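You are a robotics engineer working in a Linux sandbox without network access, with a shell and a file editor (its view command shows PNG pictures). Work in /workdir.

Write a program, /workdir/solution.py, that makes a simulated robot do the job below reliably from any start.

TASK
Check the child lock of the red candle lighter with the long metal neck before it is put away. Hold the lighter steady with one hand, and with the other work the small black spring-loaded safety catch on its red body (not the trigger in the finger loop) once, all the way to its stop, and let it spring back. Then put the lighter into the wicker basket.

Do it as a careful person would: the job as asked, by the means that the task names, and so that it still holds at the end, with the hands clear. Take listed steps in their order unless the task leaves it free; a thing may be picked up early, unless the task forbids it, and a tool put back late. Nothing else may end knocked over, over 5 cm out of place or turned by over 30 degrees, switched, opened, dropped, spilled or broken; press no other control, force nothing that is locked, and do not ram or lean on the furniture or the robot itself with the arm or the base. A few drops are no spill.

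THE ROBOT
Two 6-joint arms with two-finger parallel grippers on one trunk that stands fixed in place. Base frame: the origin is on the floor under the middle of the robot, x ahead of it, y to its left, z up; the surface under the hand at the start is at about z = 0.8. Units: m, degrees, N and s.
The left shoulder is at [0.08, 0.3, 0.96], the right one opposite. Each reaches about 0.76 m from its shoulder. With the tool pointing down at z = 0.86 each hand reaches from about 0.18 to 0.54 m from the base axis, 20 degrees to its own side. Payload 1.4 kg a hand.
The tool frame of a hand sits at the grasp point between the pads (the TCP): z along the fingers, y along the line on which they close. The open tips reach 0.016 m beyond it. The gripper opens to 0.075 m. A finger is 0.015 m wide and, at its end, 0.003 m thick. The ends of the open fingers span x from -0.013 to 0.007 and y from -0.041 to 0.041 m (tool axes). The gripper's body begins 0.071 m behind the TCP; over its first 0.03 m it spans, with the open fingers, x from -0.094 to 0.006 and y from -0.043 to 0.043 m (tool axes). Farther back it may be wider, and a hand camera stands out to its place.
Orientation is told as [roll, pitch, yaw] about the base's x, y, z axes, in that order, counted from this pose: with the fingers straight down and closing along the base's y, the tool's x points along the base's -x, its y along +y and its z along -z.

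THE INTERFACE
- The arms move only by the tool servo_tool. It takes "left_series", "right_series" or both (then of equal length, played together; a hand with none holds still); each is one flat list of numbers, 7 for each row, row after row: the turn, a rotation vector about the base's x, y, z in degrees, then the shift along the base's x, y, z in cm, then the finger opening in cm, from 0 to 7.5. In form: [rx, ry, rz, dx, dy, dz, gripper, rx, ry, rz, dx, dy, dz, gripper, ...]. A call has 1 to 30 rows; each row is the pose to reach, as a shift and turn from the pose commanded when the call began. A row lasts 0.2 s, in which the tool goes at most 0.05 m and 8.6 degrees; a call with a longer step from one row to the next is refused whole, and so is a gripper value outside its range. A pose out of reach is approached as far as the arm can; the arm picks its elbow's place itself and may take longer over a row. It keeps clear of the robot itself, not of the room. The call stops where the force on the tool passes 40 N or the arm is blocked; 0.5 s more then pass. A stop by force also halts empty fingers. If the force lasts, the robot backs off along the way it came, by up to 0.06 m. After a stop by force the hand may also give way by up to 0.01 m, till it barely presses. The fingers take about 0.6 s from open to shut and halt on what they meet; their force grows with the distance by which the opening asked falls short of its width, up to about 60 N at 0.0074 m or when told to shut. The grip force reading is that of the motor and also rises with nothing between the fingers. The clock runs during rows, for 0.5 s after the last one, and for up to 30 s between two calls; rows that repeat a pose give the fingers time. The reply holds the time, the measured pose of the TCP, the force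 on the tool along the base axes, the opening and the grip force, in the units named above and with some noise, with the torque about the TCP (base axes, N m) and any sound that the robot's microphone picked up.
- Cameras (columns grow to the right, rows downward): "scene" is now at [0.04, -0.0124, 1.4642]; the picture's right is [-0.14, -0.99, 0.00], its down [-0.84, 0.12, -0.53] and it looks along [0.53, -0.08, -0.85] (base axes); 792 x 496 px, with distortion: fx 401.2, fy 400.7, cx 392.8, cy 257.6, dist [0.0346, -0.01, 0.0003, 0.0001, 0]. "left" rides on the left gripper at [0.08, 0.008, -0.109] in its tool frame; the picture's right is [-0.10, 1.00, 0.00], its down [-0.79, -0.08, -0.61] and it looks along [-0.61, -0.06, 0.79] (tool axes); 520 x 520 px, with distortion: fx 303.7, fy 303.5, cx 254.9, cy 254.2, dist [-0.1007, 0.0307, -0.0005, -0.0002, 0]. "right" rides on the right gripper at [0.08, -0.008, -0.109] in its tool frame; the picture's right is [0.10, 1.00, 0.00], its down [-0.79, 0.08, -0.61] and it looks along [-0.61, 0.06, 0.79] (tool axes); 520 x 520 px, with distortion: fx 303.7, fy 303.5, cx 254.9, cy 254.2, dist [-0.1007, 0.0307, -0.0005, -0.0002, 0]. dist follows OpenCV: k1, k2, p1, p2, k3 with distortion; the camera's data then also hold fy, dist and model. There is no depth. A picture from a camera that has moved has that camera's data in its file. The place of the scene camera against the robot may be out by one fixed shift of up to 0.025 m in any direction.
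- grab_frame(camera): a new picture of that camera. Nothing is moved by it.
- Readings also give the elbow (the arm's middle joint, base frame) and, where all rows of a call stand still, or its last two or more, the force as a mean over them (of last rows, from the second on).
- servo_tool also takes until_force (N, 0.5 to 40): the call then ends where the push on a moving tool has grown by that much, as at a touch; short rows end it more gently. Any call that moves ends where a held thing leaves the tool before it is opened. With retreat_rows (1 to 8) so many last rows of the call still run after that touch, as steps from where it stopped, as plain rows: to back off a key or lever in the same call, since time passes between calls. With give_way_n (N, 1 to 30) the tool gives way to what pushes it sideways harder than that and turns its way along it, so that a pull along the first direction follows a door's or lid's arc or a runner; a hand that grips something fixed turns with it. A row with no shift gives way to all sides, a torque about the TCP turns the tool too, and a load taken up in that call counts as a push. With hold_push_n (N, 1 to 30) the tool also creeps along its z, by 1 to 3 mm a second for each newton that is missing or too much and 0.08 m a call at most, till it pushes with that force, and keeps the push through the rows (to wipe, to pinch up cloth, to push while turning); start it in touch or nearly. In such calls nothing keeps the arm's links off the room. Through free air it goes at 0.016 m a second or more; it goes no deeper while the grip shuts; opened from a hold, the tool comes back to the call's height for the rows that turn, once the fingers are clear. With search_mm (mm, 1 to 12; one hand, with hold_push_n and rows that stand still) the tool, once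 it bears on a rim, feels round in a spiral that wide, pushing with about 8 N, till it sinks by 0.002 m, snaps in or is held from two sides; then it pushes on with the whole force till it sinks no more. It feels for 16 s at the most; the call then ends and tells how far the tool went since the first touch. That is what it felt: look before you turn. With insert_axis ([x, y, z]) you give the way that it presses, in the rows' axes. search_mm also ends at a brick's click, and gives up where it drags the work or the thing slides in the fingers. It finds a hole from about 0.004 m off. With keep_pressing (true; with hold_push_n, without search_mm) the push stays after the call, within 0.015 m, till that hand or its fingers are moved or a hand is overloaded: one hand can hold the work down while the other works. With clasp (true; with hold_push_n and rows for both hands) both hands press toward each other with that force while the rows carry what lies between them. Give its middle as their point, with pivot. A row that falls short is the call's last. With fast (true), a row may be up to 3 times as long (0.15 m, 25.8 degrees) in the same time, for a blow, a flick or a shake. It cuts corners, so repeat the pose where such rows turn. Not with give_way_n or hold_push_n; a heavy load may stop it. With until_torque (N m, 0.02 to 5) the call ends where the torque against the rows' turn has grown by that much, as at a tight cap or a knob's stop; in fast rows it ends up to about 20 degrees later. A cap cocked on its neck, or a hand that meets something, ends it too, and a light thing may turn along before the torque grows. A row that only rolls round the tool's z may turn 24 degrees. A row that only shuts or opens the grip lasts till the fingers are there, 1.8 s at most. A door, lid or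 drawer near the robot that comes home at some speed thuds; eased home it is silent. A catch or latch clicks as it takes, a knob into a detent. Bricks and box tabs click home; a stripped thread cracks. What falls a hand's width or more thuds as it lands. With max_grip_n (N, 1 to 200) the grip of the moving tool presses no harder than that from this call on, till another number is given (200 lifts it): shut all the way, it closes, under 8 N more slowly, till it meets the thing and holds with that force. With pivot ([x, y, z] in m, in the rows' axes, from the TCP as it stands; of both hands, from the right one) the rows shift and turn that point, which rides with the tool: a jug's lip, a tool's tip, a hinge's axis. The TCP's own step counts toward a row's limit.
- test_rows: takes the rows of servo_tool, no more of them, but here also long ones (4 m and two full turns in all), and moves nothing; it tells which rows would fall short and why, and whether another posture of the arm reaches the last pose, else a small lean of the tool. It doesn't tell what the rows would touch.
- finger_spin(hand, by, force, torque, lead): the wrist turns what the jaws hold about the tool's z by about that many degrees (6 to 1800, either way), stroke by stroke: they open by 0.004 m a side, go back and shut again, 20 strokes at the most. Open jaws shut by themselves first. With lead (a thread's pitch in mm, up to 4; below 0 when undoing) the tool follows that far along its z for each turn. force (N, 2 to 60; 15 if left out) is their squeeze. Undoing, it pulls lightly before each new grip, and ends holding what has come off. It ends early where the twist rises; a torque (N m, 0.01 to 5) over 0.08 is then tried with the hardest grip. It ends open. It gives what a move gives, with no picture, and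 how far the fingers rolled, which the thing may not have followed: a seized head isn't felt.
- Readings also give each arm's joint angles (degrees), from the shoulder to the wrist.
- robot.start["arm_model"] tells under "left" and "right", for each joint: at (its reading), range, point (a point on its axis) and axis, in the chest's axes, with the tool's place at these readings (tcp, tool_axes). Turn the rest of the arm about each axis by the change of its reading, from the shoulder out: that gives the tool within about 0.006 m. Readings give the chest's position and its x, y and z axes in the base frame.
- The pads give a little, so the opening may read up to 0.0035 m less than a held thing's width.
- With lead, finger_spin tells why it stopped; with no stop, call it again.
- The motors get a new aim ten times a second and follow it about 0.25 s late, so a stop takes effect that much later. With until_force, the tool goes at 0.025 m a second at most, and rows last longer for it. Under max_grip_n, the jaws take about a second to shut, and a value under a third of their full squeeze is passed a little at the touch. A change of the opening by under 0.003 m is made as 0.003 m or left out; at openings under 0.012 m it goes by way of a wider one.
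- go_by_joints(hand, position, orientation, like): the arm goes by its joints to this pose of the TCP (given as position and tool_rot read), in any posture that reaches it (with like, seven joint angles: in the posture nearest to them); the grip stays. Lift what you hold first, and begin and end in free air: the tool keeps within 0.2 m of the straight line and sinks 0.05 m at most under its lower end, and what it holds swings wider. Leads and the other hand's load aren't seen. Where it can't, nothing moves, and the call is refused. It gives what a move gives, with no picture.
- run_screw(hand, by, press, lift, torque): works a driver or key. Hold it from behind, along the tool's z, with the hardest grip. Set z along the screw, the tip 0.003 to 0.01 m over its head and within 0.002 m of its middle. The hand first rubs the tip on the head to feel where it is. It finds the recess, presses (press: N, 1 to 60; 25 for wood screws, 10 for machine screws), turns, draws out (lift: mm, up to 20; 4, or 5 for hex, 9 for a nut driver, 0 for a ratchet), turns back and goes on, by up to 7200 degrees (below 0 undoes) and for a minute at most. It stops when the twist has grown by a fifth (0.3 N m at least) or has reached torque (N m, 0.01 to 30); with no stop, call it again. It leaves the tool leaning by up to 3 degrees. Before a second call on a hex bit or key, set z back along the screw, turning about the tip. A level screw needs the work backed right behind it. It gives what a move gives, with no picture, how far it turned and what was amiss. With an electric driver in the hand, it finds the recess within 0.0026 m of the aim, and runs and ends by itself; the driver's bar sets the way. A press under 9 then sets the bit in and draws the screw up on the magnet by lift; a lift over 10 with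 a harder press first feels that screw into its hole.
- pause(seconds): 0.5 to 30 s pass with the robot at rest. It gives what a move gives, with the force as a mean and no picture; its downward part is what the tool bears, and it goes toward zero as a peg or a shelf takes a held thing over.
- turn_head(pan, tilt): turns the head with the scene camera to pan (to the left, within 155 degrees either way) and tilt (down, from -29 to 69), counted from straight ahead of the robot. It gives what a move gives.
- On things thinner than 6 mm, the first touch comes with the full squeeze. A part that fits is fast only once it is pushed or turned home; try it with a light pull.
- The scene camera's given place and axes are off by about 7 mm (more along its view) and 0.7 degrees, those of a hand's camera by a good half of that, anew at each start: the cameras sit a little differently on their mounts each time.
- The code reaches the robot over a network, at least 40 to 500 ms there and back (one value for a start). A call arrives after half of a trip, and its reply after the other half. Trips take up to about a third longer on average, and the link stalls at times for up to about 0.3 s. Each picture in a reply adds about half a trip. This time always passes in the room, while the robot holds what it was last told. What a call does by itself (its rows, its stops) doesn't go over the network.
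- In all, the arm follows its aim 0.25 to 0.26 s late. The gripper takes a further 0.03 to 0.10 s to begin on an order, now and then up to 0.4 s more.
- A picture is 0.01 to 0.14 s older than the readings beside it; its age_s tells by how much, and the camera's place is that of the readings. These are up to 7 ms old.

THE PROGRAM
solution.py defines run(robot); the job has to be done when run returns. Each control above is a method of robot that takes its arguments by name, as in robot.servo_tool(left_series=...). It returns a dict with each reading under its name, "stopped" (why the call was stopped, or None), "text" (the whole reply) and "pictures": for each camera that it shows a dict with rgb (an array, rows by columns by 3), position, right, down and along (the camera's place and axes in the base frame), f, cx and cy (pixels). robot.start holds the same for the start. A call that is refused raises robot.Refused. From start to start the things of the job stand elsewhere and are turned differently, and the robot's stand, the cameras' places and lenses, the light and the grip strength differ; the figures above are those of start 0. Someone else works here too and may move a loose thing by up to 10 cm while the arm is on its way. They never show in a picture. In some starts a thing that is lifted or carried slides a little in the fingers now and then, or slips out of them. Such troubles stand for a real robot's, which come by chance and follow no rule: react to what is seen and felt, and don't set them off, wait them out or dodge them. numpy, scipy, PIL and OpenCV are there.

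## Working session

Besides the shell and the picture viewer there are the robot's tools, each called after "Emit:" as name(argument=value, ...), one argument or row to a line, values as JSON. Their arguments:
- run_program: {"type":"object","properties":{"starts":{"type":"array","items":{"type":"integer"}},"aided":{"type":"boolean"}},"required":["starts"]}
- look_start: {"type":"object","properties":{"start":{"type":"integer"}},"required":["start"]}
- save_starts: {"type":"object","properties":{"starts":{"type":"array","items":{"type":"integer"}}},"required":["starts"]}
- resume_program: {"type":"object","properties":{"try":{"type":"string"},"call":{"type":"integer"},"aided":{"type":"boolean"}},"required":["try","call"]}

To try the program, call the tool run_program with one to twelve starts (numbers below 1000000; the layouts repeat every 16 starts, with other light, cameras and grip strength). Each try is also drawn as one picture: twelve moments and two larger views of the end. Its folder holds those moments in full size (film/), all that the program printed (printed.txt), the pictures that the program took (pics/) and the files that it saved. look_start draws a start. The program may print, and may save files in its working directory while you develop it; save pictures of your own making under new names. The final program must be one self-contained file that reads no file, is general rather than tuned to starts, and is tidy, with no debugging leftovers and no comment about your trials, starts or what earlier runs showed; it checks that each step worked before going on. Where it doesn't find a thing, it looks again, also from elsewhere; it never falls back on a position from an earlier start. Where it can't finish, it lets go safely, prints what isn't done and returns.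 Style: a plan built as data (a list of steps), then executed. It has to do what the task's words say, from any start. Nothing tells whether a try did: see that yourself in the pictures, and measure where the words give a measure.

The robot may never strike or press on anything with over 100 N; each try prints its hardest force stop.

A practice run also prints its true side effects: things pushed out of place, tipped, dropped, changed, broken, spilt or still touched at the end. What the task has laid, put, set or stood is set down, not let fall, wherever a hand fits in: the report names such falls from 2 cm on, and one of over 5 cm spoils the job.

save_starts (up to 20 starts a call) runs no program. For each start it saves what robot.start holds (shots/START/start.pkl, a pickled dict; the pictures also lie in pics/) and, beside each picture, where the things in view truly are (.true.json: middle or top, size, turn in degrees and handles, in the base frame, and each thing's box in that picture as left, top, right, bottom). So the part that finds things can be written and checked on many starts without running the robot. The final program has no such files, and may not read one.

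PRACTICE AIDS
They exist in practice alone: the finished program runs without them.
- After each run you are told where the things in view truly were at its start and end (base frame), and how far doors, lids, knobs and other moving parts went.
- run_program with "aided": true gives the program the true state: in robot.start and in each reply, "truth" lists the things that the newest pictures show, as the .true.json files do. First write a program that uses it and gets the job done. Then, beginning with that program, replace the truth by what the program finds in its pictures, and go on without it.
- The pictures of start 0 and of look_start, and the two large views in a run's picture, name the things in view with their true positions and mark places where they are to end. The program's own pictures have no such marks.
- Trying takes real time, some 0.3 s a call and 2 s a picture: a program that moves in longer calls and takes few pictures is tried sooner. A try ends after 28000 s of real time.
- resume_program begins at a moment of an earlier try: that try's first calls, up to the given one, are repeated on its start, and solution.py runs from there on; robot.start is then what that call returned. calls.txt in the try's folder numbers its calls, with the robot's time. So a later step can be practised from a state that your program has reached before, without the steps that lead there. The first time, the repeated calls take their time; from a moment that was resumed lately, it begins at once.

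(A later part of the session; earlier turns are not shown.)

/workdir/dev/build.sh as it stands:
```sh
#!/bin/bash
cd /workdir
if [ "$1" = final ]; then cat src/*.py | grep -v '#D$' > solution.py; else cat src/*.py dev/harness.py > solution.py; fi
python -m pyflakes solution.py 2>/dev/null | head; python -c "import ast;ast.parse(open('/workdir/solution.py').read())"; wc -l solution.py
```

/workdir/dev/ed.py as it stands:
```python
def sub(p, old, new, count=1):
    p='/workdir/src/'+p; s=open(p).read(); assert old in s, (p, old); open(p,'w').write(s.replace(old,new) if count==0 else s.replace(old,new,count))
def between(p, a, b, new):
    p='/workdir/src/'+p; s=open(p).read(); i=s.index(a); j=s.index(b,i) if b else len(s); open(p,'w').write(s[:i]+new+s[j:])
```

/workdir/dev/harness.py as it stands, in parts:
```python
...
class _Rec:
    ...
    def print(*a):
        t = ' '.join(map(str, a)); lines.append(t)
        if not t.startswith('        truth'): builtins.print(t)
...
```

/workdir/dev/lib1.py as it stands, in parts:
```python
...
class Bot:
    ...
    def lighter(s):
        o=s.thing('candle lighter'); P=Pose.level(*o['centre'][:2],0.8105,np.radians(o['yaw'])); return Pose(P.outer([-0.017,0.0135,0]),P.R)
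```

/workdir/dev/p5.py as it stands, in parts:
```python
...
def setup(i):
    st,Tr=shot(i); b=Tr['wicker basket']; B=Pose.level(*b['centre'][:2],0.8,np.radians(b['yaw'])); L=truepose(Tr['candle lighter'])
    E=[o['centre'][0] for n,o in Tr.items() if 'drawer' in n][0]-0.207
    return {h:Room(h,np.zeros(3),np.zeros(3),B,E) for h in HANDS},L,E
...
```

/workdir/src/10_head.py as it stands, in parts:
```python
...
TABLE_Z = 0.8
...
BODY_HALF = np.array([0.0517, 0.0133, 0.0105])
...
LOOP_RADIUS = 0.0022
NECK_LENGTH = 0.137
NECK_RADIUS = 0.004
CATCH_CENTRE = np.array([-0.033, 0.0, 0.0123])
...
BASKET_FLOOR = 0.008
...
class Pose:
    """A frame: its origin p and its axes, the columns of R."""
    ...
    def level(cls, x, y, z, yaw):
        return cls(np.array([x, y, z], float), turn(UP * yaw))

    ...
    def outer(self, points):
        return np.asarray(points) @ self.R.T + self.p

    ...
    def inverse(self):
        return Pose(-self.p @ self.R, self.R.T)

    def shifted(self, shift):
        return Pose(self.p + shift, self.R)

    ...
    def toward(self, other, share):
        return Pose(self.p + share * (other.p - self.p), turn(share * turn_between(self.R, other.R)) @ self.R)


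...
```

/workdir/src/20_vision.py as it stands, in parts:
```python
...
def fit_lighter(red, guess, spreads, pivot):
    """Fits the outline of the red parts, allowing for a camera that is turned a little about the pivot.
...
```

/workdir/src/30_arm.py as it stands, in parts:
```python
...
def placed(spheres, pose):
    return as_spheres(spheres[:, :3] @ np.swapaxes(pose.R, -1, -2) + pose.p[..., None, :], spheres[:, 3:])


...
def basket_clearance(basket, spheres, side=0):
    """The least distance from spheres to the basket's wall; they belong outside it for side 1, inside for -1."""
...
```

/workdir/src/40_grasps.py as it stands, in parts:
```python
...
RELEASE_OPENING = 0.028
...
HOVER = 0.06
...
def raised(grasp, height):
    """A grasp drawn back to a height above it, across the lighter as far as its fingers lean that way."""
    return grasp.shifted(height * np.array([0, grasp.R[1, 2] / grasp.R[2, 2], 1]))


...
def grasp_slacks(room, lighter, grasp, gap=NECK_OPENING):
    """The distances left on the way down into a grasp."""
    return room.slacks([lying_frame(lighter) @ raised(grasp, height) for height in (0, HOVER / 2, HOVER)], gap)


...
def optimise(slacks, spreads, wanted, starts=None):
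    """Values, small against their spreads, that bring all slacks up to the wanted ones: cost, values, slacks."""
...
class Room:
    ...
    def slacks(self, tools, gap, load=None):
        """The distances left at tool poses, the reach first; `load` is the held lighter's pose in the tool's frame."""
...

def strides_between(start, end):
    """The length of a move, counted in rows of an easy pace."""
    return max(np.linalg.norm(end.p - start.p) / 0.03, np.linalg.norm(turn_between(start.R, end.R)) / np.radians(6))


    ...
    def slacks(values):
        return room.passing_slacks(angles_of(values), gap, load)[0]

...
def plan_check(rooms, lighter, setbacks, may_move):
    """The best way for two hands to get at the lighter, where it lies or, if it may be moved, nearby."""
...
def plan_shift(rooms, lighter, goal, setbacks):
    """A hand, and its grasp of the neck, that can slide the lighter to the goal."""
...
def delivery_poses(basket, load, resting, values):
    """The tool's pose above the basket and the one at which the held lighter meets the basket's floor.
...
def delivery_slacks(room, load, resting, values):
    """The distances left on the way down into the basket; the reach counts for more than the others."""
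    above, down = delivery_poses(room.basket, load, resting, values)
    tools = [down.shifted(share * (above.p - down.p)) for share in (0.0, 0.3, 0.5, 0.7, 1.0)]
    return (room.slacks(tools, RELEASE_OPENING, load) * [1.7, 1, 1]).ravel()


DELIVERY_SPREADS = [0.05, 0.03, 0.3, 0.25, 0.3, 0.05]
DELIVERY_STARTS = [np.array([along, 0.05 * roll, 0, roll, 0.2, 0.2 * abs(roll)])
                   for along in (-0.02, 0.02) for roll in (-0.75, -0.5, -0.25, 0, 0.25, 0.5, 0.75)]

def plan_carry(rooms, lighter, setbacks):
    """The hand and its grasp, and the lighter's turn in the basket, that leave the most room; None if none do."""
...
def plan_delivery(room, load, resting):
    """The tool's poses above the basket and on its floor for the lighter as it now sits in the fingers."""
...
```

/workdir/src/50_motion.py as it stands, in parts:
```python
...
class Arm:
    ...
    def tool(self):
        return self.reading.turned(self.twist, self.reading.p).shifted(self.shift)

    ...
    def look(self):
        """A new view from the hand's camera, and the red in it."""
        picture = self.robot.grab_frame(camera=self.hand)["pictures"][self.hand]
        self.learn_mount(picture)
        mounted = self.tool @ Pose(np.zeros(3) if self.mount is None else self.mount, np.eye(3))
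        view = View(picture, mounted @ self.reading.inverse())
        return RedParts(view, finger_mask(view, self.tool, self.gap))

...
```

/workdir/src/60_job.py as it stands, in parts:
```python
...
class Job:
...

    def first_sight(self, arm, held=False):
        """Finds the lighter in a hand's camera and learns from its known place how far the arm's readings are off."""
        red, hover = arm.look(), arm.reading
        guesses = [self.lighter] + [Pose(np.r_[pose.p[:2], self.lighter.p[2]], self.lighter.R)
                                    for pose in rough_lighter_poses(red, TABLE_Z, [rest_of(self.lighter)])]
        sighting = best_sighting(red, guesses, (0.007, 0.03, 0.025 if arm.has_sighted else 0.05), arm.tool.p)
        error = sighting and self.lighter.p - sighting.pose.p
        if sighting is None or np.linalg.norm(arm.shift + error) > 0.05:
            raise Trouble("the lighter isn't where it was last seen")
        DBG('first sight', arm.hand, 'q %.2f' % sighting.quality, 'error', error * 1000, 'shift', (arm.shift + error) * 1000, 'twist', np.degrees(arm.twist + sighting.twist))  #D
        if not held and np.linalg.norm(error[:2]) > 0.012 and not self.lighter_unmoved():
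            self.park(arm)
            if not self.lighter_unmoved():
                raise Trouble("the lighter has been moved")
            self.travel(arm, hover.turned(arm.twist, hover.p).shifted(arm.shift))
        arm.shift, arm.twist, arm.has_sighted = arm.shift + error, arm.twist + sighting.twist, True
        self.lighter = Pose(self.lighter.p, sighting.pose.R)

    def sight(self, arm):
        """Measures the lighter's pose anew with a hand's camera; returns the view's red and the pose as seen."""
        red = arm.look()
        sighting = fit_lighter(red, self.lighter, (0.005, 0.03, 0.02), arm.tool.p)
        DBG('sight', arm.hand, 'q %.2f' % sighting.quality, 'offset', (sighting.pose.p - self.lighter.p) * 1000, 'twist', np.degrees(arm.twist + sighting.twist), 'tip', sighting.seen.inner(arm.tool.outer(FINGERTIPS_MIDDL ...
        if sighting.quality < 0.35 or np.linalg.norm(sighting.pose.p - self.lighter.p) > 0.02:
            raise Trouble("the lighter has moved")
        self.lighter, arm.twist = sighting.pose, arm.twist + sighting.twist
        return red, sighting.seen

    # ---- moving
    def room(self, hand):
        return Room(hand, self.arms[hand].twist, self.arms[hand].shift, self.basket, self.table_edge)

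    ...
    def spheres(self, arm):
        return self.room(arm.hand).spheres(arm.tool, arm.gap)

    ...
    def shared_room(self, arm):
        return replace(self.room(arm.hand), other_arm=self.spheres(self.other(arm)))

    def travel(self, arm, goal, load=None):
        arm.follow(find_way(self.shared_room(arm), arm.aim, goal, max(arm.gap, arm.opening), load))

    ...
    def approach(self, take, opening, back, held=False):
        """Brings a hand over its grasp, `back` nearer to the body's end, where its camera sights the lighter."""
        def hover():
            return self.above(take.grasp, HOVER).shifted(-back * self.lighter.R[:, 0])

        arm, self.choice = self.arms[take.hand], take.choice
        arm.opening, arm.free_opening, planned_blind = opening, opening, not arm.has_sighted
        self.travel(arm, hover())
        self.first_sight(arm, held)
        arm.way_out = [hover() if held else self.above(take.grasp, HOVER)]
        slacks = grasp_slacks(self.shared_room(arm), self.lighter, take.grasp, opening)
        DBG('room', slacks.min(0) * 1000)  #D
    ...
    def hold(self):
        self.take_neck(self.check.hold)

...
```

```bash
cd /workdir && cat > dev/p6.py <<'E'
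exec(open('/workdir/dev/p5.py').read().split("if __name__")[0])
for i in range(16):
    rooms,L,E=setup(i)
    c=plan_check(rooms,L,SB,False)
    if c.slack<0.018: c=plan_check(rooms,L,SB,True)
    out=[]
    for Lx in (c.lighter,)+((Pose.level(0.43,-0.09,0.8105,np.radians(-170)),) if i==1 else ()):
        k,rest=plan_carry(rooms,Lx,SB); g=k.grasp; h=k.hand
        up,dn=plan_delivery(rooms[h],g.inverse(),rest)
        fall=(dn@g.inverse()).outer([0.017,-0.0135,0])[2]-0.8185
        print(i,k.choice,'deliv',(rooms[h].slacks([up.toward(dn,s) for s in np.linspace(0,1,9)],0.028,g.inverse()).min(0)*1000).round(),'fall %.0f'%(fall*1000))
E
python dev/p6.py 0 > dev/before.txt
python - <<'E'
exec(open('/workdir/dev/ed.py').read())
sub('40_grasps.py','''    """The distances left on the way down into the basket; the reach counts for more than the others."""
    above, down = delivery_poses(room.basket, load, resting, values)
    tools = [down.shifted(share * (above.p - down.p)) for share in (0.0, 0.3, 0.5, 0.7, 1.0)]
    return (room.slacks(tools, RELEASE_OPENING, load) * [1.7, 1, 1]).ravel()
''','''    """The distances left on the way down into the basket; the reach counts for more than the others.

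    The last one shrinks with the height by which the lighter's middle settles when it is let go.
    """
    above, down = delivery_poses(room.basket, load, resting, values)
    tools = [down.shifted(share * (above.p - down.p)) for share in (0.0, 0.3, 0.5, 0.7, 1.0)]
    settling = (down @ load).outer(MIDDLE)[2] - TABLE_Z - BASKET_FLOOR - BODY_HALF[2]
    return np.r_[(room.slacks(tools, RELEASE_OPENING, load) * [1.7, 1, 1]).ravel(), 0.06 - 2.5 * settling]
''')
sub('10_head.py','''NECK_LENGTH = 0.137
''','''MIDDLE = np.array([0.017, -0.0135, 0.0])
NECK_LENGTH = 0.137
''')
E
python dev/p6.py 0 > dev/after.txt; paste dev/before.txt dev/after.txt | expand -t 70
```

```text
0 ('carry', 'left', 1, 1) deliv [15. 19. 28.] fall 14                 0 ('carry', 'left', 1, 1) deliv [15. 19. 29.] fall 14
1 ('carry', 'left', 1, 0) deliv [13. 10. 27.] fall 17                 1 ('carry', 'left', 1, 0) deliv [13.  9. 26.] fall 16
1 ('carry', 'right', 1, -1) deliv [14. 16. 28.] fall 28               1 ('carry', 'right', 1, 0) deliv [16. 15. 27.] fall 15
2 ('carry', 'right', -1, 0) deliv [17. 27. 30.] fall 10               2 ('carry', 'right', -1, 0) deliv [17. 27. 30.] fall 10
3 ('carry', 'right', -1, 0) deliv [17. 42. 36.] fall 17               3 ('carry', 'right', -1, 0) deliv [18. 28. 30.] fall 8
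4 ('carry', 'right', 1, 0) deliv [18. 28. 30.] fall -0                4 ('carry', 'right', 1, 0) deliv [17. 28. 30.] fall -0
5 ('carry', 'right', -1, 0) deliv [17. 26. 29.] fall 13               5 ('carry', 'left', -1, 0) deliv [17. 39. 29.] fall 14
6 ('carry', 'right', -1, 0) deliv [17. 26. 29.] fall 15               6 ('carry', 'right', -1, 0) deliv [17. 26. 30.] fall 12
7 ('carry', 'right', 1, 0) deliv [17. 26. 30.] fall 12                7 ('carry', 'right', 1, 0) deliv [17. 26. 30.] fall 12
8 ('carry', 'left', -1, 0) deliv [17. 29. 30.] fall 8                 8 ('carry', 'left', -1, 0) deliv [17. 29. 30.] fall 8
9 ('carry', 'right', 1, 0) deliv [17. 28. 30.] fall 0                 9 ('carry', 'right', 1, 0) deliv [17. 27. 30.] fall 0
10 ('carry', 'right', -1, 0) deliv [17. 26. 30.] fall 12              10 ('carry', 'right', -1, 0) deliv [17. 26. 30.] fall 12
11 ('carry', 'right', 1, 0) deliv [17. 28. 30.] fall 2                11 ('carry', 'right', 1, 0) deliv [17. 28. 30.] fall 2
12 ('carry', 'right', 1, 0) deliv [17. 27. 29.] fall 2                12 ('carry', 'right', 1, 0) deliv [17. 27. 30.] fall 3
13 ('carry', 'right', 1, 0) deliv [16. 23. 28.] fall 8                13 ('carry', 'right', 1, 0) deliv [17. 26. 31.] fall 11
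14 ('carry', 'right', -1, 0) deliv [17. 27. 30.] fall 11              14 ('carry', 'right', -1, 0) deliv [17. 29. 29.] fall 11
15 ('carry', 'right', -1, 0) deliv [17. 27. 30.] fall 9               15 ('carry', 'right', -1, 0) deliv [17. 27. 30.] fall 9
```

```bash
cd /workdir && python - <<'E'
exec(open('/workdir/dev/ed.py').read())
sub('40_grasps.py','''def strides_between(start, end):
''','''def with_room(room, pose, gap):
    """A pose in the air, shifted sideways as far as it takes to leave the hand room on all sides."""
    _, shift, _ = optimise(lambda shift: room.slacks([pose.shifted([*shift, 0])], gap), [0.01, 0.01], 0.04)
    DBG('with room', shift * 1000, _ * 1000)  #D
    return pose.shifted([*shift, 0])


def strides_between(start, end):
''')
sub('60_job.py','''        arm.shift, arm.twist, arm.has_sighted = arm.shift + error, arm.twist + sighting.twist, True
        self.lighter = Pose(self.lighter.p, sighting.pose.R)

    def sight(self, arm):
        """Measures the lighter's pose anew with a hand's camera; returns the view's red and the pose as seen."""
        red = arm.look()
        sighting = fit_lighter(red, self.lighter, (0.005, 0.03, 0.02), arm.tool.p)
''','''        self.correct(arm, sighting)

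    def sight(self, arm):
        """Measures anew, with its camera, where a hand stands against the lighter."""
        sighting = fit_lighter(arm.look(), self.lighter, (0.005, 0.03, 0.02), arm.tool.p)
''')
sub('60_job.py','''        self.lighter, arm.twist = sighting.pose, arm.twist + sighting.twist
        return red, sighting.seen
''','''        self.correct(arm, sighting)
''')
sub('60_job.py','''    def first_sight(self, arm, held=False):
        """Finds the lighter in a hand's camera and learns from its known place how far the arm's readings are off."""
''','''    def correct(self, arm, sighting):
        """Learns from the lighter's known place how far the readings of an arm that sees it are off."""
        arm.shift, arm.twist = arm.shift + self.lighter.p - sighting.pose.p, arm.twist + sighting.twist
        arm.has_sighted, self.lighter = True, Pose(self.lighter.p, sighting.pose.R)

    def first_sight(self, arm, held=False):
        """Finds the lighter in the camera of a hand that has come over it, and makes sure that it wasn't moved."""
''')
sub('60_job.py','''        def hover():
            return self.above(take.grasp, HOVER).shifted(-back * self.lighter.R[:, 0])

        arm, self.choice = self.arms[take.hand], take.choice
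        arm.opening, arm.free_opening, planned_blind = opening, opening, not arm.has_sighted
        self.travel(arm, hover())
        self.first_sight(arm, held)
        arm.way_out = [hover() if held else self.above(take.grasp, HOVER)]
''','''        def hover(back):
            pose = self.above(take.grasp, HOVER).shifted(-back * self.lighter.R[:, 0])
            return with_room(self.shared_room(arm), pose, opening)

        arm, self.choice = self.arms[take.hand], take.choice
        arm.opening, arm.free_opening, planned_blind = opening, opening, not arm.has_sighted
        self.travel(arm, hover(back))
        self.first_sight(arm, held)
        arm.way_out = [hover(back if held else 0)]
''')
E
grep -n "self.sight(\|= self.sight" src/*.py; cat > dev/p7.py <<'E'
exec(open('/workdir/dev/p5.py').read().split("if __name__")[0])
for i in range(16):
    rooms,L,E=setup(i)
    c=plan_check(rooms,L,SB,False); s=str(i)
    def hv(room,L,g,back,gap):
        p=(L@raised(g,HOVER)).shifted(-back*L.R[:,0]); q=with_room(room,p,gap)
        return ' %s %s->%s'%(((q.p-p.p)[:2]*1000).round().astype(int).tolist(),np.minimum(room.slacks([p],gap)[0]*1000,99).round().astype(int).tolist(),np.minimum(room.slacks([q],gap)[0]*1000,99).round().astype(int).tolist())
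    if c.slack<0.018: c=plan_check(rooms,L,SB,True)
    L=c.lighter
    s+=' H'+hv(rooms[c.hold.hand],L,c.hold.grasp,0.055,0.04)+' out'+hv(rooms[c.hold.hand],L,c.hold.grasp,0.0,0.04)
    s+=' P'+hv(replace(rooms[c.pinch.hand],other_arm=rooms[c.hold.hand].spheres(L@c.hold.grasp,0.008)),L,c.pinch.grasp,0.025,0.054)
    print(s)
E
python dev/p7.py 0
```

```text
src/60_job.py:164:            self.sight(arm)
src/60_job.py:232:            self.sight(arm)
0 H [0, 0] [99, 99]->[99, 99] out [0, 0] [99, 99]->[99, 99] P [-10, -13] [23, 99, 58]->[32, 99, 69]
1 H [0, 0] [99, 99]->[99, 99] out [0, 0] [99, 99]->[99, 99] P [-18, 20] [8, 66, 58]->[29, 83, 67]
2 H [0, 0] [91, 99]->[91, 99] out [0, 0] [99, 99]->[99, 99] P [-2, 0] [52, 38, 58]->[53, 39, 58]
3 H [0, 0] [77, 99]->[77, 99] out [0, 0] [96, 99]->[96, 99] P [0, 0] [61, 52, 58]->[61, 52, 58]
4 H [0, 0] [99, 99]->[99, 99] out [0, 0] [77, 99]->[77, 99] P [-18, 21] [7, 26, 58]->[30, 39, 63]
5 H [0, 0] [99, 44]->[99, 44] out [0, 0] [89, 42]->[89, 42] P [-9, 7] [29, 87, 50]->[33, 94, 48]
6 H [0, 0] [93, 73]->[93, 73] out [0, 0] [99, 68]->[99, 68] P [0, 0] [54, 64, 58]->[54, 64, 58]
7 H [0, 0] [77, 81]->[77, 81] out [0, 0] [97, 60]->[97, 60] P [0, 0] [63, 94, 58]->[63, 94, 58]
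8 H [0, 0] [88, 99]->[88, 99] out [0, 0] [57, 96]->[57, 96] P [-13, -17] [17, 76, 58]->[28, 88, 76]
9 H [0, 0] [73, 90]->[73, 90] out [0, 0] [90, 95]->[90, 95] P [-4, 0] [64, 35, 58]->[65, 39, 58]
10 H [0, 0] [98, 99]->[98, 99] out [0, 0] [99, 99]->[99, 99] P [-9, 0] [44, 30, 58]->[47, 37, 57]
11 H [0, 0] [96, 99]->[96, 99] out [0, 0] [99, 99]->[99, 99] P [0, 0] [51, 99, 58]->[51, 99, 58]
12 H [0, 0] [98, 64]->[98, 64] out [0, 0] [92, 53]->[92, 53] P [-7, 5] [31, 54, 58]->[35, 63, 65]
13 H [0, 0] [99, 99]->[99, 99] out [0, 0] [99, 99]->[99, 99] P [-8, 10] [27, 45, 58]->[34, 52, 65]
14 H [0, 0] [58, 95]->[58, 95] out [0, 0] [77, 99]->[77, 99] P [0, 0] [55, 41, 58]->[55, 41, 58]
15 H [0, 0] [82, 80]->[82, 80] out [0, 0] [99, 68]->[99, 68] P [5, -2] [33, 67, 58]->[39, 62, 58]
```

```bash
cd /workdir && dev/build.sh && cat > dev/p8.py <<'E'
exec(open('/workdir/dev/p5.py').read().split("if __name__")[0])
from multiprocessing import Pool
def job(a):
    i,yaw,d,y=a
    rooms,L,E=setup(i); B=rooms['left'].basket
    P=Pose.level(0.3,B.p[1]+y,0.8105,np.radians(yaw)); P=P.shifted(-P.R[:,0]*0.017)
    while basket_clearance(B,placed(LIGHTER_SPHERES,P),1)>d: P=P.shifted([0.001,0,0])
    k=plan_carry(rooms,P,SB)
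    if k is not None:
        g=k[0].grasp; s=grasp_slacks(rooms[k[0].hand],P,g).min(0)
        return '%s%+d %2.0f/%2.0f'%(k[0].hand[0],k[0].choice[2],min(s[0]*1000,99),min(s[1]*1000,99))
    try: plan_shift(rooms,P,P.shifted([-0.05,0,0]),SB); return '  shift  '
    except Trouble: return '  NONE   '
if __name__=='__main__':
  yaws=(0,45,75,90,105,135,180,-135,-105,-90,-75,-45)
  print('       ',' '.join('%9d'%y for y in yaws))
  with Pool(8) as p:
    for i in (0,2,7,14):
        for d in (0.001,0.02):
            print('%2d %4.0f'%(i,d*1000),' '.join(p.map(job,[(i,y,d,0.0) for y in yaws])))
E
nproc; OMP_NUM_THREADS=1 python dev/p8.py 0
```

```text
1529 solution.py
2
                0        45        75        90       105       135       180      -135      -105       -90       -75       -45
 0    1 l-1 70/28 l+1 67/25 l-1 30/ 7 l-1 18/ 9 r-1 25/25 r-1 29/30 l+1 31/29 l-1 34/27 l-1 29/17   NONE    l-1 99/ 8 l-1 99/20
 0   20 l-1 33/27 l+1 65/27 l+1 51/19 l-1 21/18 l+1 47/22 l+1 30/27 l+1 30/32 l+1 51/27 l-1 56/22 l-1 99/ 7 l-1 99/17 l-1 99/25
 2    1 r-1 86/27 r-1 73/21 l+1 70/ 6 r-1 69/13 r-1 72/21 r-1 62/23 r+1 71/36 r+1 75/28 l-1 60/17   NONE    r+1 79/ 6 r+1 64/18
 2   20 r-1 71/29 r-1 76/25 l+1 64/18 r-1 76/21 r-1 78/26 r-1 66/27 r+1 72/54 r+1 82/29 l-1 66/24 l-1 60/ 7 r+1 75/19 l-1 63/26
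 7    1 r-1 84/29 r-1 88/20 r-1 90/ 9 r-1 89/12 r-1 95/19 r+1 80/28 r+1 54/28 r+1 74/28 l-1 29/18   NONE    r+1 96/ 5 r+1 75/25
 7   20 l-1 47/28 r-1 89/27 r-1 90/17 r-1 94/21 r-1 97/25 r+1 77/28 r+1 52/29 l+1 57/28 l-1 84/22 r+1 94/ 7 r+1 91/17 r-1 88/25
14    1 l-1 29/23 l+1 30/25 r-1 39/ 5 l+1 54/ 8 r-1 34/21 r-1 26/21 l+1 30/28 l-1 29/26 l-1 31/16   NONE      NONE    r+1 27/20
14   20 l-1 29/23 l+1 30/26 l+1 41/18 r-1 40/21 r-1 40/28 r-1 26/22 l+1 30/28 l-1 29/27 l-1 39/23 l-1 40/ 8 r+1 31/16 r+1 27/21
```

Emit:
run_program(
  starts=[64,65,81,68,72,74,77,78],
  aided=true,
)

```text
start 64: the program ran to its end; ended at 85 s after 59 calls; force stops 0; side effects: none; picture: runs/021_start64/film.png
truly, at the start (base frame, m): candle lighter middle [0.341, 0.056, 0.81], turned 101.0 degrees; lighter safety button middle [0.337, 0.006, 0.823], slid to -0.0 (shut 0.0, open 0.012); wicker basket middle [0.67, 0.03, 0.865], turned 90.0 degrees; candle snuffer middle [0.452, -0.4, 0.824], turned 0.0 degrees; sponge middle [0.62, -0.32, 0.816]; first table drawer middle [0.504, 0.417, 0.682], slid to 0.0 (shut 0.0, open 0.34); stylus middle [0.643, 0.42, 0.805], turned 8.0 degrees; drinking glass middle [0.6, -0.5, 0.855], turned 0.0 degrees; lighter trigger middle [0.36, 0.009, 0.81], slid to -0.0 (shut 0.0, open 0.008); third table drawer middle [0.504, -0.527, 0.682], slid to 0.0 (shut 0.0, open 0.34); second table drawer middle [0.504, -0.055, 0.682], slid to 0.0 (shut 0.0, open 0.34); lid middle [0.63, 0.6, 0.848], turned -80.0 degrees; clay mask jar middle [0.63, 0.6, 0.825], turned -80.0 degrees; screw-top bubble bath bottle middle [0.79, -0.27, 0.891], turned -90.0 degrees; makeup brush middle [0.69, 0.515, 0.816], turned 4.0 degrees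; lid middle [0.79, -0.27, 0.978], turned -90.0 degrees
truly, at the end (base frame, m): candle lighter middle [0.685, 0.026, 0.818], turned -77.0 degrees; lighter safety button middle [0.687, 0.076, 0.831], slid to -0.0 (shut 0.0, open 0.012); wicker basket middle [0.67, 0.03, 0.865], turned 90.0 degrees; candle snuffer middle [0.452, -0.4, 0.824], turned 0.0 degrees; sponge middle [0.62, -0.32, 0.816]; first table drawer middle [0.504, 0.417, 0.682], slid to 0.0 (shut 0.0, open 0.34); drinking glass middle [0.6, -0.5, 0.855], turned 0.0 degrees; stylus middle [0.643, 0.42, 0.805], turned 8.0 degrees; third table drawer middle [0.504, -0.527, 0.682], slid to 0.0 (shut 0.0, open 0.34); second table drawer middle [0.504, -0.055, 0.682], slid to 0.0 (shut 0.0, open 0.34); lighter trigger middle [0.665, 0.073, 0.818], slid to -0.0 (shut 0.0, open 0.008); makeup brush middle [0.69, 0.515, 0.816], turned 4.0 degrees
truly, parts that move: lighter safety button slides from 0 (shut) to 12 (open) mm: -0 at the start, -0 to 12 on the way, -0 at the end; first table drawer slides from 0 (shut) to 340 (open) mm: 0 at the start, 0 to 0 on the way, 0 at the end; lighter trigger slides from 0 (shut) to 8 (open) mm: -0 at the start, -0 to -0 on the way, -0 at the end; third table drawer slides from 0 (shut) to 340 (open) mm: 0 at the start, 0 to 0 on the way, 0 at the end; second table drawer slides from 0 (shut) to 340 (open) mm: 0 at the start, 0 to 0 on the way, 0 at the end
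Done.

start 65: the program ran to its end; ended at 161 s after 103 calls; force stops 0; side effects: none; picture: runs/021_start65/film.png
truly, at the start (base frame, m): candle lighter middle [0.382, -0.088, 0.81], turned -115.0 degrees; lighter safety button middle [0.415, -0.049, 0.823], slid to -0.0 (shut 0.0, open 0.012); wicker basket middle [0.67, -0.02, 0.865], turned 90.0 degrees; candle snuffer middle [0.452, -0.45, 0.824], turned 0.0 degrees; first table drawer middle [0.504, 0.367, 0.682], slid to 0.0 (shut 0.0, open 0.34); sponge middle [0.62, -0.37, 0.816]; stylus middle [0.643, 0.37, 0.805], turned 8.0 degrees; lighter trigger middle [0.395, -0.038, 0.81], slid to -0.0 (shut 0.0, open 0.008); second table drawer middle [0.504, -0.105, 0.682], slid to 0.0 (shut 0.0, open 0.34); drinking glass middle [0.6, -0.55, 0.855], turned 0.0 degrees; lid middle [0.63, 0.55, 0.848], turned -80.0 degrees; clay mask jar middle [0.63, 0.55, 0.825], turned -80.0 degrees; third table drawer middle [0.504, -0.577, 0.682], slid to 0.0 (shut 0.0, open 0.34); screw-top bubble bath bottle middle [0.79, -0.32, 0.891], turned -90.0 degrees; lid middle [0.79, -0.32, 0.978], turned -90.0 degrees
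truly, at the end (base frame, m): candle lighter middle [0.698, -0.031, 0.818], turned -87.0 degrees; lighter safety button middle [0.709, 0.018, 0.831], slid to -0.0 (shut 0.0, open 0.012); wicker basket middle [0.67, -0.02, 0.865], turned 90.0 degrees; candle snuffer middle [0.452, -0.45, 0.824], turned 0.0 degrees; sponge middle [0.62, -0.37, 0.816]; first table drawer middle [0.504, 0.367, 0.682], slid to 0.0 (shut 0.0, open 0.34); stylus middle [0.643, 0.37, 0.805], turned 8.0 degrees; drinking glass middle [0.6, -0.55, 0.855], turned 0.0 degrees; second table drawer middle [0.504, -0.105, 0.682], slid to 0.0 (shut 0.0, open 0.34); lid middle [0.63, 0.55, 0.848], turned -80.0 degrees; third table drawer middle [0.504, -0.577, 0.682], slid to 0.0 (shut 0.0, open 0.34); makeup brush middle [0.69, 0.465, 0.816], turned 4.0 degrees
truly, parts that move: lighter safety button slides from 0 (shut) to 12 (open) mm: -0 at the start, -0 to 12 on the way, -0 at the end; first table drawer slides from 0 (shut) to 340 (open) mm: 0 at the start, 0 to 0 on the way, 0 at the end; lighter trigger slides from 0 (shut) to 8 (open) mm: -0 at the start, -0 to -0 on the way, -0 at the end; second table drawer slides from 0 (shut) to 340 (open) mm: 0 at the start, 0 to 0 on the way, 0 at the end; third table drawer slides from 0 (shut) to 340 (open) mm: 0 at the start, 0 to 0 on the way, 0 at the end
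Trouble in 'pick the lighter up': the fingers missed the lighter's neck
Trouble in 'carry it over the basket': the left arm was at the end of its reach
Done.

start 81: the program ran to its end; ended at 130 s after 89 calls; force stops 0; side effects: candle lighter was let fall 3 cm into its place; picture: runs/021_start81/film.png
truly, at the start (base frame, m): candle lighter middle [0.382, -0.088, 0.81], turned -115.0 degrees; lighter safety button middle [0.415, -0.049, 0.823], slid to -0.0 (shut 0.0, open 0.012); wicker basket middle [0.67, -0.02, 0.865], turned 90.0 degrees; candle snuffer middle [0.452, -0.45, 0.824], turned 0.0 degrees; first table drawer middle [0.504, 0.367, 0.682], slid to 0.0 (shut 0.0, open 0.34); sponge middle [0.62, -0.37, 0.816]; stylus middle [0.643, 0.37, 0.805], turned 8.0 degrees; lighter trigger middle [0.395, -0.038, 0.81], slid to -0.0 (shut 0.0, open 0.008); second table drawer middle [0.504, -0.105, 0.682], slid to 0.0 (shut 0.0, open 0.34); drinking glass middle [0.6, -0.55, 0.855], turned 0.0 degrees; lid middle [0.63, 0.55, 0.848], turned -80.0 degrees; clay mask jar middle [0.63, 0.55, 0.825], turned -80.0 degrees; third table drawer middle [0.504, -0.577, 0.682], slid to 0.0 (shut 0.0, open 0.34); makeup brush middle [0.69, 0.465, 0.816], turned 4.0 degrees; screw-top bubble bath bottle middle [0.79, -0.32, 0.891], turned -90.0 degrees; lid middle [0.79, -0.32, 0.978], turned -90.0 degrees
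truly, at the end (base frame, m): candle lighter middle [0.344, -0.067, 0.81], turned -118.0 degrees; lighter safety button middle [0.379, -0.029, 0.823], slid to -0.0 (shut 0.0, open 0.012); wicker basket middle [0.67, -0.02, 0.865], turned 90.0 degrees; candle snuffer middle [0.452, -0.45, 0.824], turned 0.0 degrees; first table drawer middle [0.504, 0.367, 0.682], slid to 0.0 (shut 0.0, open 0.34); sponge middle [0.62, -0.37, 0.816]; lighter trigger middle [0.36, -0.018, 0.81], slid to -0.0 (shut 0.0, open 0.008); stylus middle [0.643, 0.37, 0.805], turned 8.0 degrees; drinking glass middle [0.6, -0.55, 0.855], turned 0.0 degrees; second table drawer middle [0.504, -0.105, 0.682], slid to 0.0 (shut 0.0, open 0.34); clay mask jar middle [0.63, 0.55, 0.825], turned -80.0 degrees; third table drawer middle [0.504, -0.577, 0.682], slid to 0.0 (shut 0.0, open 0.34); makeup brush middle [0.69, 0.465, 0.816], turned 4.0 degrees
truly, parts that move: lighter safety button slides from 0 (shut) to 12 (open) mm: -0 at the start, -0 to 12 on the way, -0 at the end; first table drawer slides from 0 (shut) to 340 (open) mm: 0 at the start, 0 to 0 on the way, 0 at the end; lighter trigger slides from 0 (shut) to 8 (open) mm: -0 at the start, -0 to -0 on the way, -0 at the end; second table drawer slides from 0 (shut) to 340 (open) mm: 0 at the start, 0 to 0 on the way, 0 at the end; third table drawer slides from 0 (shut) to 340 (open) mm: 0 at the start, 0 to 0 on the way, 0 at the end
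Trouble in 'make room for both hands': the lighter has moved
Trouble in 'pick the lighter up': the lighter has moved
      STOP 73 stopped in row 3 (right hand): the held thing left the tool; the comma
Trouble in 'pick the lighter up': the lighter has slipped out of the fingers
Trouble in 'pick the lighter up': the lighter has moved
Trouble in 'pick the lighter up': the lighter has moved
Not done: pick the lighter up; carry it over the basket; set it down in the basket; see that it lies in the basket

start 68: the program ran to its end; ended at 109 s after 74 calls; force stops 0; side effects: none; picture: runs/021_start68/film.png
truly, at the start (base frame, m): candle lighter middle [0.329, -0.053, 0.81], turned -153.0 degrees; lighter safety button middle [0.379, -0.042, 0.823], slid to -0.0 (shut 0.0, open 0.012); wicker basket middle [0.594, -0.089, 0.865], turned -88.0 degrees; first table drawer middle [0.454, 0.317, 0.682], slid to 0.0 (shut 0.0, open 0.34); stylus middle [0.593, 0.32, 0.805], turned 8.0 degrees; candle snuffer middle [0.402, -0.5, 0.824], turned 0.0 degrees; lid middle [0.58, 0.5, 0.848], turned -80.0 degrees; clay mask jar middle [0.58, 0.5, 0.825], turned -80.0 degrees; second table drawer middle [0.454, -0.155, 0.682], slid to 0.0 (shut 0.0, open 0.34); lighter trigger middle [0.37, -0.021, 0.81], slid to -0.0 (shut 0.0, open 0.008); sponge middle [0.57, -0.42, 0.816]; makeup brush middle [0.64, 0.415, 0.816], turned 4.0 degrees; drinking glass middle [0.55, -0.6, 0.855], turned 0.0 degrees; third table drawer middle [0.454, -0.627, 0.682], slid to 0.0 (shut 0.0, open 0.34); screw-top bubble bath bottle middle [0.74, -0.37, 0.891], turned -90.0 degrees; candle lid middle [0.8, 0.13, 0.806], turned 0.0 degrees
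truly, at the end (base frame, m): candle lighter middle [0.586, -0.086, 0.818], turned -86.0 degrees; lighter safety button middle [0.596, -0.036, 0.831], slid to -0.0 (shut 0.0, open 0.012); wicker basket middle [0.594, -0.089, 0.865], turned -88.0 degrees; candle snuffer middle [0.402, -0.5, 0.824], turned 0.0 degrees; first table drawer middle [0.454, 0.317, 0.682], slid to 0.0 (shut 0.0, open 0.34); sponge middle [0.57, -0.42, 0.816]; stylus middle [0.593, 0.32, 0.805], turned 8.0 degrees; lid middle [0.58, 0.5, 0.848], turned -80.0 degrees; second table drawer middle [0.454, -0.155, 0.682], slid to 0.0 (shut 0.0, open 0.34); drinking glass middle [0.55, -0.6, 0.855], turned 0.0 degrees; makeup brush middle [0.64, 0.415, 0.816], turned 4.0 degrees; lighter trigger middle [0.574, -0.036, 0.818], slid to -0.0 (shut 0.0, open 0.008); third table drawer middle [0.454, -0.627, 0.682], slid to 0.0 (shut 0.0, open 0.34); screw-top bubble bath bottle middle [0.74, -0.37, 0.891], turned -90.0 degrees; lid middle [0.74, -0.37, 0.978], turned -90.0 degrees
truly, parts that move: lighter safety button slides from 0 (shut) to 12 (open) mm: -0 at the start, -0 to 12 on the way, -0 at the end; first table drawer slides from 0 (shut) to 340 (open) mm: 0 at the start, 0 to 0 on the way, 0 at the end; second table drawer slides from 0 (shut) to 340 (open) mm: 0 at the start, 0 to 0 on the way, 0 at the end; lighter trigger slides from 0 (shut) to 8 (open) mm: -0 at the start, -0 to -0 on the way, -0 at the end; third table drawer slides from 0 (shut) to 340 (open) mm: 0 at the start, 0 to 0 on the way, 0 at the end
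Done.

start 72: the program ran to its end; ended at 190 s after 105 calls; force stops 0; side effects: none; picture: runs/021_start72/film.png
truly, at the start (base frame, m): candle lighter middle [0.352, 0.121, 0.81], turned 49.0 degrees; lighter safety button middle [0.31, 0.093, 0.823], slid to -0.0 (shut 0.0, open 0.012); wicker basket middle [0.6, 0.001, 0.865], turned 86.0 degrees; candle snuffer middle [0.402, -0.45, 0.824], turned 0.0 degrees; sponge middle [0.57, -0.37, 0.816]; first table drawer middle [0.454, 0.367, 0.682], slid to 0.0 (shut 0.0, open 0.34); lighter trigger middle [0.326, 0.077, 0.81], slid to -0.0 (shut 0.0, open 0.008); second table drawer middle [0.454, -0.105, 0.682], slid to 0.0 (shut 0.0, open 0.34); drinking glass middle [0.55, -0.55, 0.855], turned 0.0 degrees; lid middle [0.58, 0.55, 0.848], turned -80.0 degrees; clay mask jar middle [0.58, 0.55, 0.825], turned -80.0 degrees; makeup brush middle [0.64, 0.465, 0.816], turned 4.0 degrees; screw-top bubble bath bottle middle [0.74, -0.32, 0.891], turned -90.0 degrees; third table drawer middle [0.454, -0.577, 0.682], slid to 0.0 (shut 0.0, open 0.34); lid middle [0.74, -0.32, 0.978], turned -90.0 degrees; candle lid middle [0.8, 0.18, 0.806], turned 0.0 degrees
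truly, at the end (base frame, m): candle lighter middle [0.632, -0.008, 0.818], turned 89.0 degrees; lighter safety button middle [0.618, -0.056, 0.831], slid to -0.0 (shut 0.0, open 0.012); wicker basket middle [0.6, 0.001, 0.865], turned 86.0 degrees; candle snuffer middle [0.402, -0.45, 0.824], turned 0.0 degrees; sponge middle [0.57, -0.37, 0.816]; first table drawer middle [0.454, 0.367, 0.682], slid to 0.0 (shut 0.0, open 0.34); stylus middle [0.593, 0.37, 0.805], turned 8.0 degrees; drinking glass middle [0.55, -0.55, 0.855], turned 0.0 degrees; second table drawer middle [0.454, -0.105, 0.682], slid to 0.0 (shut 0.0, open 0.34); third table drawer middle [0.454, -0.577, 0.682], slid to 0.0 (shut 0.0, open 0.34); makeup brush middle [0.64, 0.465, 0.816], turned 4.0 degrees; lid middle [0.74, -0.32, 0.978], turned -90.0 degrees; screw-top bubble bath bottle middle [0.74, -0.32, 0.891], turned -90.0 degrees; lighter trigger middle [0.64, -0.058, 0.818], slid to -0.0 (shut 0.0, open 0.008)
truly, parts that move: lighter safety button slides from 0 (shut) to 12 (open) mm: -0 at the start, -0 to 12 on the way, -0 at the end; first table drawer slides from 0 (shut) to 340 (open) mm: 0 at the start, 0 to 0 on the way, 0 at the end; lighter trigger slides from 0 (shut) to 8 (open) mm: -0 at the start, -0 to -0 on the way, -0 at the end; second table drawer slides from 0 (shut) to 340 (open) mm: 0 at the start, 0 to 0 on the way, 0 at the end; third table drawer slides from 0 (shut) to 340 (open) mm: 0 at the start, 0 to 0 on the way, 0 at the end
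Trouble in 'hold the lighter steady': the lighter isn't where it was last seen
      STOP 67 stopped in row 5 (right hand): the held thing left the tool; the comma
Trouble in 'carry it over the basket': the lighter has slipped out of the fingers
      STOP 78 stopped in row 3 (left hand): the held thing left the tool; the comman
Trouble in 'pick the lighter up': the lighter has slipped out of the fingers
Done.

start 74: the program ran to its end; ended at 90 s after 60 calls; force stops 0; side effects: none; picture: runs/021_start74/film.png
truly, at the start (base frame, m): candle lighter middle [0.376, -0.036, 0.81], turned 104.0 degrees; lighter safety button middle [0.374, -0.087, 0.823], slid to -0.0 (shut 0.0, open 0.012); wicker basket middle [0.62, -0.07, 0.865], turned 90.0 degrees; candle snuffer middle [0.402, -0.5, 0.824], turned 0.0 degrees; first table drawer middle [0.454, 0.317, 0.682], slid to 0.0 (shut 0.0, open 0.34); stylus middle [0.593, 0.32, 0.805], turned 8.0 degrees; sponge middle [0.57, -0.42, 0.816]; lighter trigger middle [0.396, -0.083, 0.81], slid to -0.0 (shut 0.0, open 0.008); second table drawer middle [0.454, -0.155, 0.682], slid to 0.0 (shut 0.0, open 0.34); lid middle [0.58, 0.5, 0.848], turned -80.0 degrees; clay mask jar middle [0.58, 0.5, 0.825], turned -80.0 degrees; makeup brush middle [0.64, 0.415, 0.816], turned 4.0 degrees; drinking glass middle [0.55, -0.6, 0.855], turned 0.0 degrees; screw-top bubble bath bottle middle [0.74, -0.37, 0.891], turned -90.0 degrees; lid middle [0.74, -0.37, 0.978], turned -90.0 degrees; third table drawer middle [0.454, -0.627, 0.682], slid to 0.0 (shut 0.0, open 0.34)
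truly, at the end (base frame, m): candle lighter middle [0.665, -0.074, 0.818], turned 99.0 degrees; lighter safety button middle [0.659, -0.125, 0.831], slid to -0.0 (shut 0.0, open 0.012); wicker basket middle [0.62, -0.07, 0.865], turned 90.0 degrees; candle snuffer middle [0.402, -0.5, 0.824], turned 0.0 degrees; first table drawer middle [0.454, 0.317, 0.682], slid to 0.0 (shut 0.0, open 0.34); sponge middle [0.57, -0.42, 0.816]; stylus middle [0.593, 0.32, 0.805], turned 8.0 degrees; lid middle [0.58, 0.5, 0.848], turned -80.0 degrees; clay mask jar middle [0.58, 0.5, 0.825], turned -80.0 degrees; second table drawer middle [0.454, -0.155, 0.682], slid to 0.0 (shut 0.0, open 0.34); drinking glass middle [0.55, -0.6, 0.855], turned 0.0 degrees; makeup brush middle [0.64, 0.415, 0.816], turned 4.0 degrees; third table drawer middle [0.454, -0.627, 0.682], slid to 0.0 (shut 0.0, open 0.34); lid middle [0.74, -0.37, 0.978], turned -90.0 degrees; screw-top bubble bath bottle middle [0.74, -0.37, 0.891], turned -90.0 degrees; lighter trigger middle [0.681, -0.123, 0.818], slid to -0.0 (shut 0.0, open 0.008)
truly, parts that move: lighter safety button slides from 0 (shut) to 12 (open) mm: -0 at the start, -0 to 12 on the way, -0 at the end; first table drawer slides from 0 (shut) to 340 (open) mm: 0 at the start, 0 to 0 on the way, 0 at the end; lighter trigger slides from 0 (shut) to 8 (open) mm: -0 at the start, -0 to -0 on the way, -0 at the end; second table drawer slides from 0 (shut) to 340 (open) mm: 0 at the start, 0 to 0 on the way, 0 at the end; third table drawer slides from 0 (shut) to 340 (open) mm: 0 at the start, 0 to 0 on the way, 0 at the end
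Trouble in 'hold the lighter steady': the lighter isn't where it was last seen
Done.

start 77: the program ran to its end; ended at 86 s after 59 calls; force stops 0; side effects: none; picture: runs/021_start77/film.png
truly, at the start (base frame, m): candle lighter middle [0.327, -0.027, 0.81], turned -109.0 degrees; lighter safety button middle [0.355, 0.016, 0.823], slid to -0.0 (shut 0.0, open 0.012); wicker basket middle [0.62, -0.02, 0.865], turned 90.0 degrees; candle snuffer middle [0.402, -0.45, 0.824], turned 0.0 degrees; sponge middle [0.57, -0.37, 0.816]; first table drawer middle [0.454, 0.367, 0.682], slid to 0.0 (shut 0.0, open 0.34); stylus middle [0.593, 0.37, 0.805], turned 8.0 degrees; second table drawer middle [0.454, -0.105, 0.682], slid to 0.0 (shut 0.0, open 0.34); lighter trigger middle [0.334, 0.024, 0.81], slid to -0.0 (shut 0.0, open 0.008); drinking glass middle [0.55, -0.55, 0.855], turned 0.0 degrees; lid middle [0.58, 0.55, 0.848], turned -80.0 degrees; clay mask jar middle [0.58, 0.55, 0.825], turned -80.0 degrees; makeup brush middle [0.64, 0.465, 0.816], turned 4.0 degrees; screw-top bubble bath bottle middle [0.74, -0.32, 0.891], turned -90.0 degrees; third table drawer middle [0.454, -0.577, 0.682], slid to 0.0 (shut 0.0, open 0.34); lid middle [0.74, -0.32, 0.978], turned -90.0 degrees
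truly, at the end (base frame, m): candle lighter middle [0.648, -0.025, 0.818], turned -86.0 degrees; lighter safety button middle [0.658, 0.025, 0.831], slid to -0.0 (shut 0.0, open 0.012); wicker basket middle [0.62, -0.02, 0.865], turned 90.0 degrees; candle snuffer middle [0.402, -0.45, 0.824], turned 0.0 degrees; sponge middle [0.57, -0.37, 0.816]; first table drawer middle [0.454, 0.367, 0.682], slid to 0.0 (shut 0.0, open 0.34); stylus middle [0.593, 0.37, 0.805], turned 8.0 degrees; drinking glass middle [0.55, -0.55, 0.855], turned 0.0 degrees; lid middle [0.58, 0.55, 0.848], turned -80.0 degrees; second table drawer middle [0.454, -0.105, 0.682], slid to 0.0 (shut 0.0, open 0.34); clay mask jar middle [0.58, 0.55, 0.825], turned -80.0 degrees; third table drawer middle [0.454, -0.577, 0.682], slid to 0.0 (shut 0.0, open 0.34); makeup brush middle [0.64, 0.465, 0.816], turned 4.0 degrees; lid middle [0.74, -0.32, 0.978], turned -90.0 degrees; screw-top bubble bath bottle middle [0.74, -0.32, 0.891], turned -90.0 degrees; lighter trigger middle [0.636, 0.025, 0.818], slid to -0.0 (shut 0.0, open 0.008)
truly, parts that move: lighter safety button slides from 0 (shut) to 12 (open) mm: -0 at the start, -0 to 12 on the way, -0 at the end; first table drawer slides from 0 (shut) to 340 (open) mm: 0 at the start, 0 to 0 on the way, 0 at the end; second table drawer slides from 0 (shut) to 340 (open) mm: 0 at the start, 0 to 0 on the way, 0 at the end; lighter trigger slides from 0 (shut) to 8 (open) mm: -0 at the start, -0 to -0 on the way, -0 at the end; third table drawer slides from 0 (shut) to 340 (open) mm: 0 at the start, 0 to 0 on the way, 0 at the end
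Done.

start 78: the program ran to its end; ended at 151 s after 94 calls; force stops 0; side effects: none; picture: runs/021_start78/film.png
truly, at the start (base frame, m): candle lighter middle [0.294, -0.037, 0.81], turned 101.0 degrees; lighter safety button middle [0.291, -0.087, 0.823], slid to -0.0 (shut 0.0, open 0.012); wicker basket middle [0.56, 0.013, 0.865], turned -180.0 degrees; candle snuffer middle [0.352, -0.4, 0.824], turned 0.0 degrees; sponge middle [0.52, -0.32, 0.816]; stylus middle [0.543, 0.42, 0.805], turned 8.0 degrees; drinking glass middle [0.5, -0.5, 0.855], turned 0.0 degrees; first table drawer middle [0.404, 0.417, 0.682], slid to 0.0 (shut 0.0, open 0.34); lighter trigger middle [0.313, -0.084, 0.81], slid to -0.0 (shut 0.0, open 0.008); screw-top bubble bath bottle middle [0.69, -0.27, 0.891], turned -90.0 degrees; third table drawer middle [0.404, -0.527, 0.682], slid to 0.0 (shut 0.0, open 0.34); lid middle [0.69, -0.27, 0.978], turned -90.0 degrees; makeup brush middle [0.59, 0.515, 0.816], turned 4.0 degrees; second table drawer middle [0.404, -0.055, 0.682], slid to 0.0 (shut 0.0, open 0.34); lid middle [0.53, 0.6, 0.848], turned -80.0 degrees; clay mask jar middle [0.53, 0.6, 0.825], turned -80.0 degrees
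truly, at the end (base frame, m): candle lighter middle [0.576, 0.046, 0.818], turned -7.0 degrees; lighter safety button middle [0.529, 0.065, 0.831], slid to -0.0 (shut 0.0, open 0.012); wicker basket middle [0.56, 0.013, 0.865], turned -180.0 degrees; candle snuffer middle [0.352, -0.4, 0.824], turned 0.0 degrees; sponge middle [0.52, -0.32, 0.816]; drinking glass middle [0.5, -0.5, 0.855], turned 0.0 degrees; first table drawer middle [0.404, 0.417, 0.682], slid to 0.0 (shut 0.0, open 0.34); third table drawer middle [0.404, -0.527, 0.682], slid to 0.0 (shut 0.0, open 0.34); lid middle [0.53, 0.6, 0.848], turned -80.0 degrees; clay mask jar middle [0.53, 0.6, 0.825], turned -80.0 degrees; lighter trigger middle [0.525, 0.043, 0.818], slid to -0.0 (shut 0.0, open 0.008); lid middle [0.69, -0.27, 0.978], turned -90.0 degrees; screw-top bubble bath bottle middle [0.69, -0.27, 0.891], turned -90.0 degrees; second table drawer middle [0.404, -0.055, 0.682], slid to 0.0 (shut 0.0, open 0.34); towel warmer door middle [0.637, -0.586, 0.999], turned to 0.0 degrees (shut 0.0, open 110.0); candle lid middle [0.75, 0.23, 0.806], turned 0.0 degrees
truly, parts that move: lighter safety button slides from 0 (shut) to 12 (open) mm: -0 at the start, -0 to 12 on the way, -0 at the end; first table drawer slides from 0 (shut) to 340 (open) mm: 0 at the start, 0 to 0 on the way, 0 at the end; lighter trigger slides from 0 (shut) to 8 (open) mm: -0 at the start, -0 to -0 on the way, -0 at the end; third table drawer slides from 0 (shut) to 340 (open) mm: 0 at the start, 0 to 0 on the way, 0 at the end; second table drawer slides from 0 (shut) to 340 (open) mm: 0 at the start, 0 to 0 on the way, 0 at the end; towel warmer door turns from 0 (shut) to 110 (open) degrees: 0 at the start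, 0 to 0 on the way, 0 at the end
Trouble in 'make room for both hands': the lighter isn't where it was last seen
      STOP 64 stopped in row 3 (right hand): the held thing left the tool; the comma
Trouble in 'pick the lighter up': the lighter has slipped out of the fingers
Done.
```

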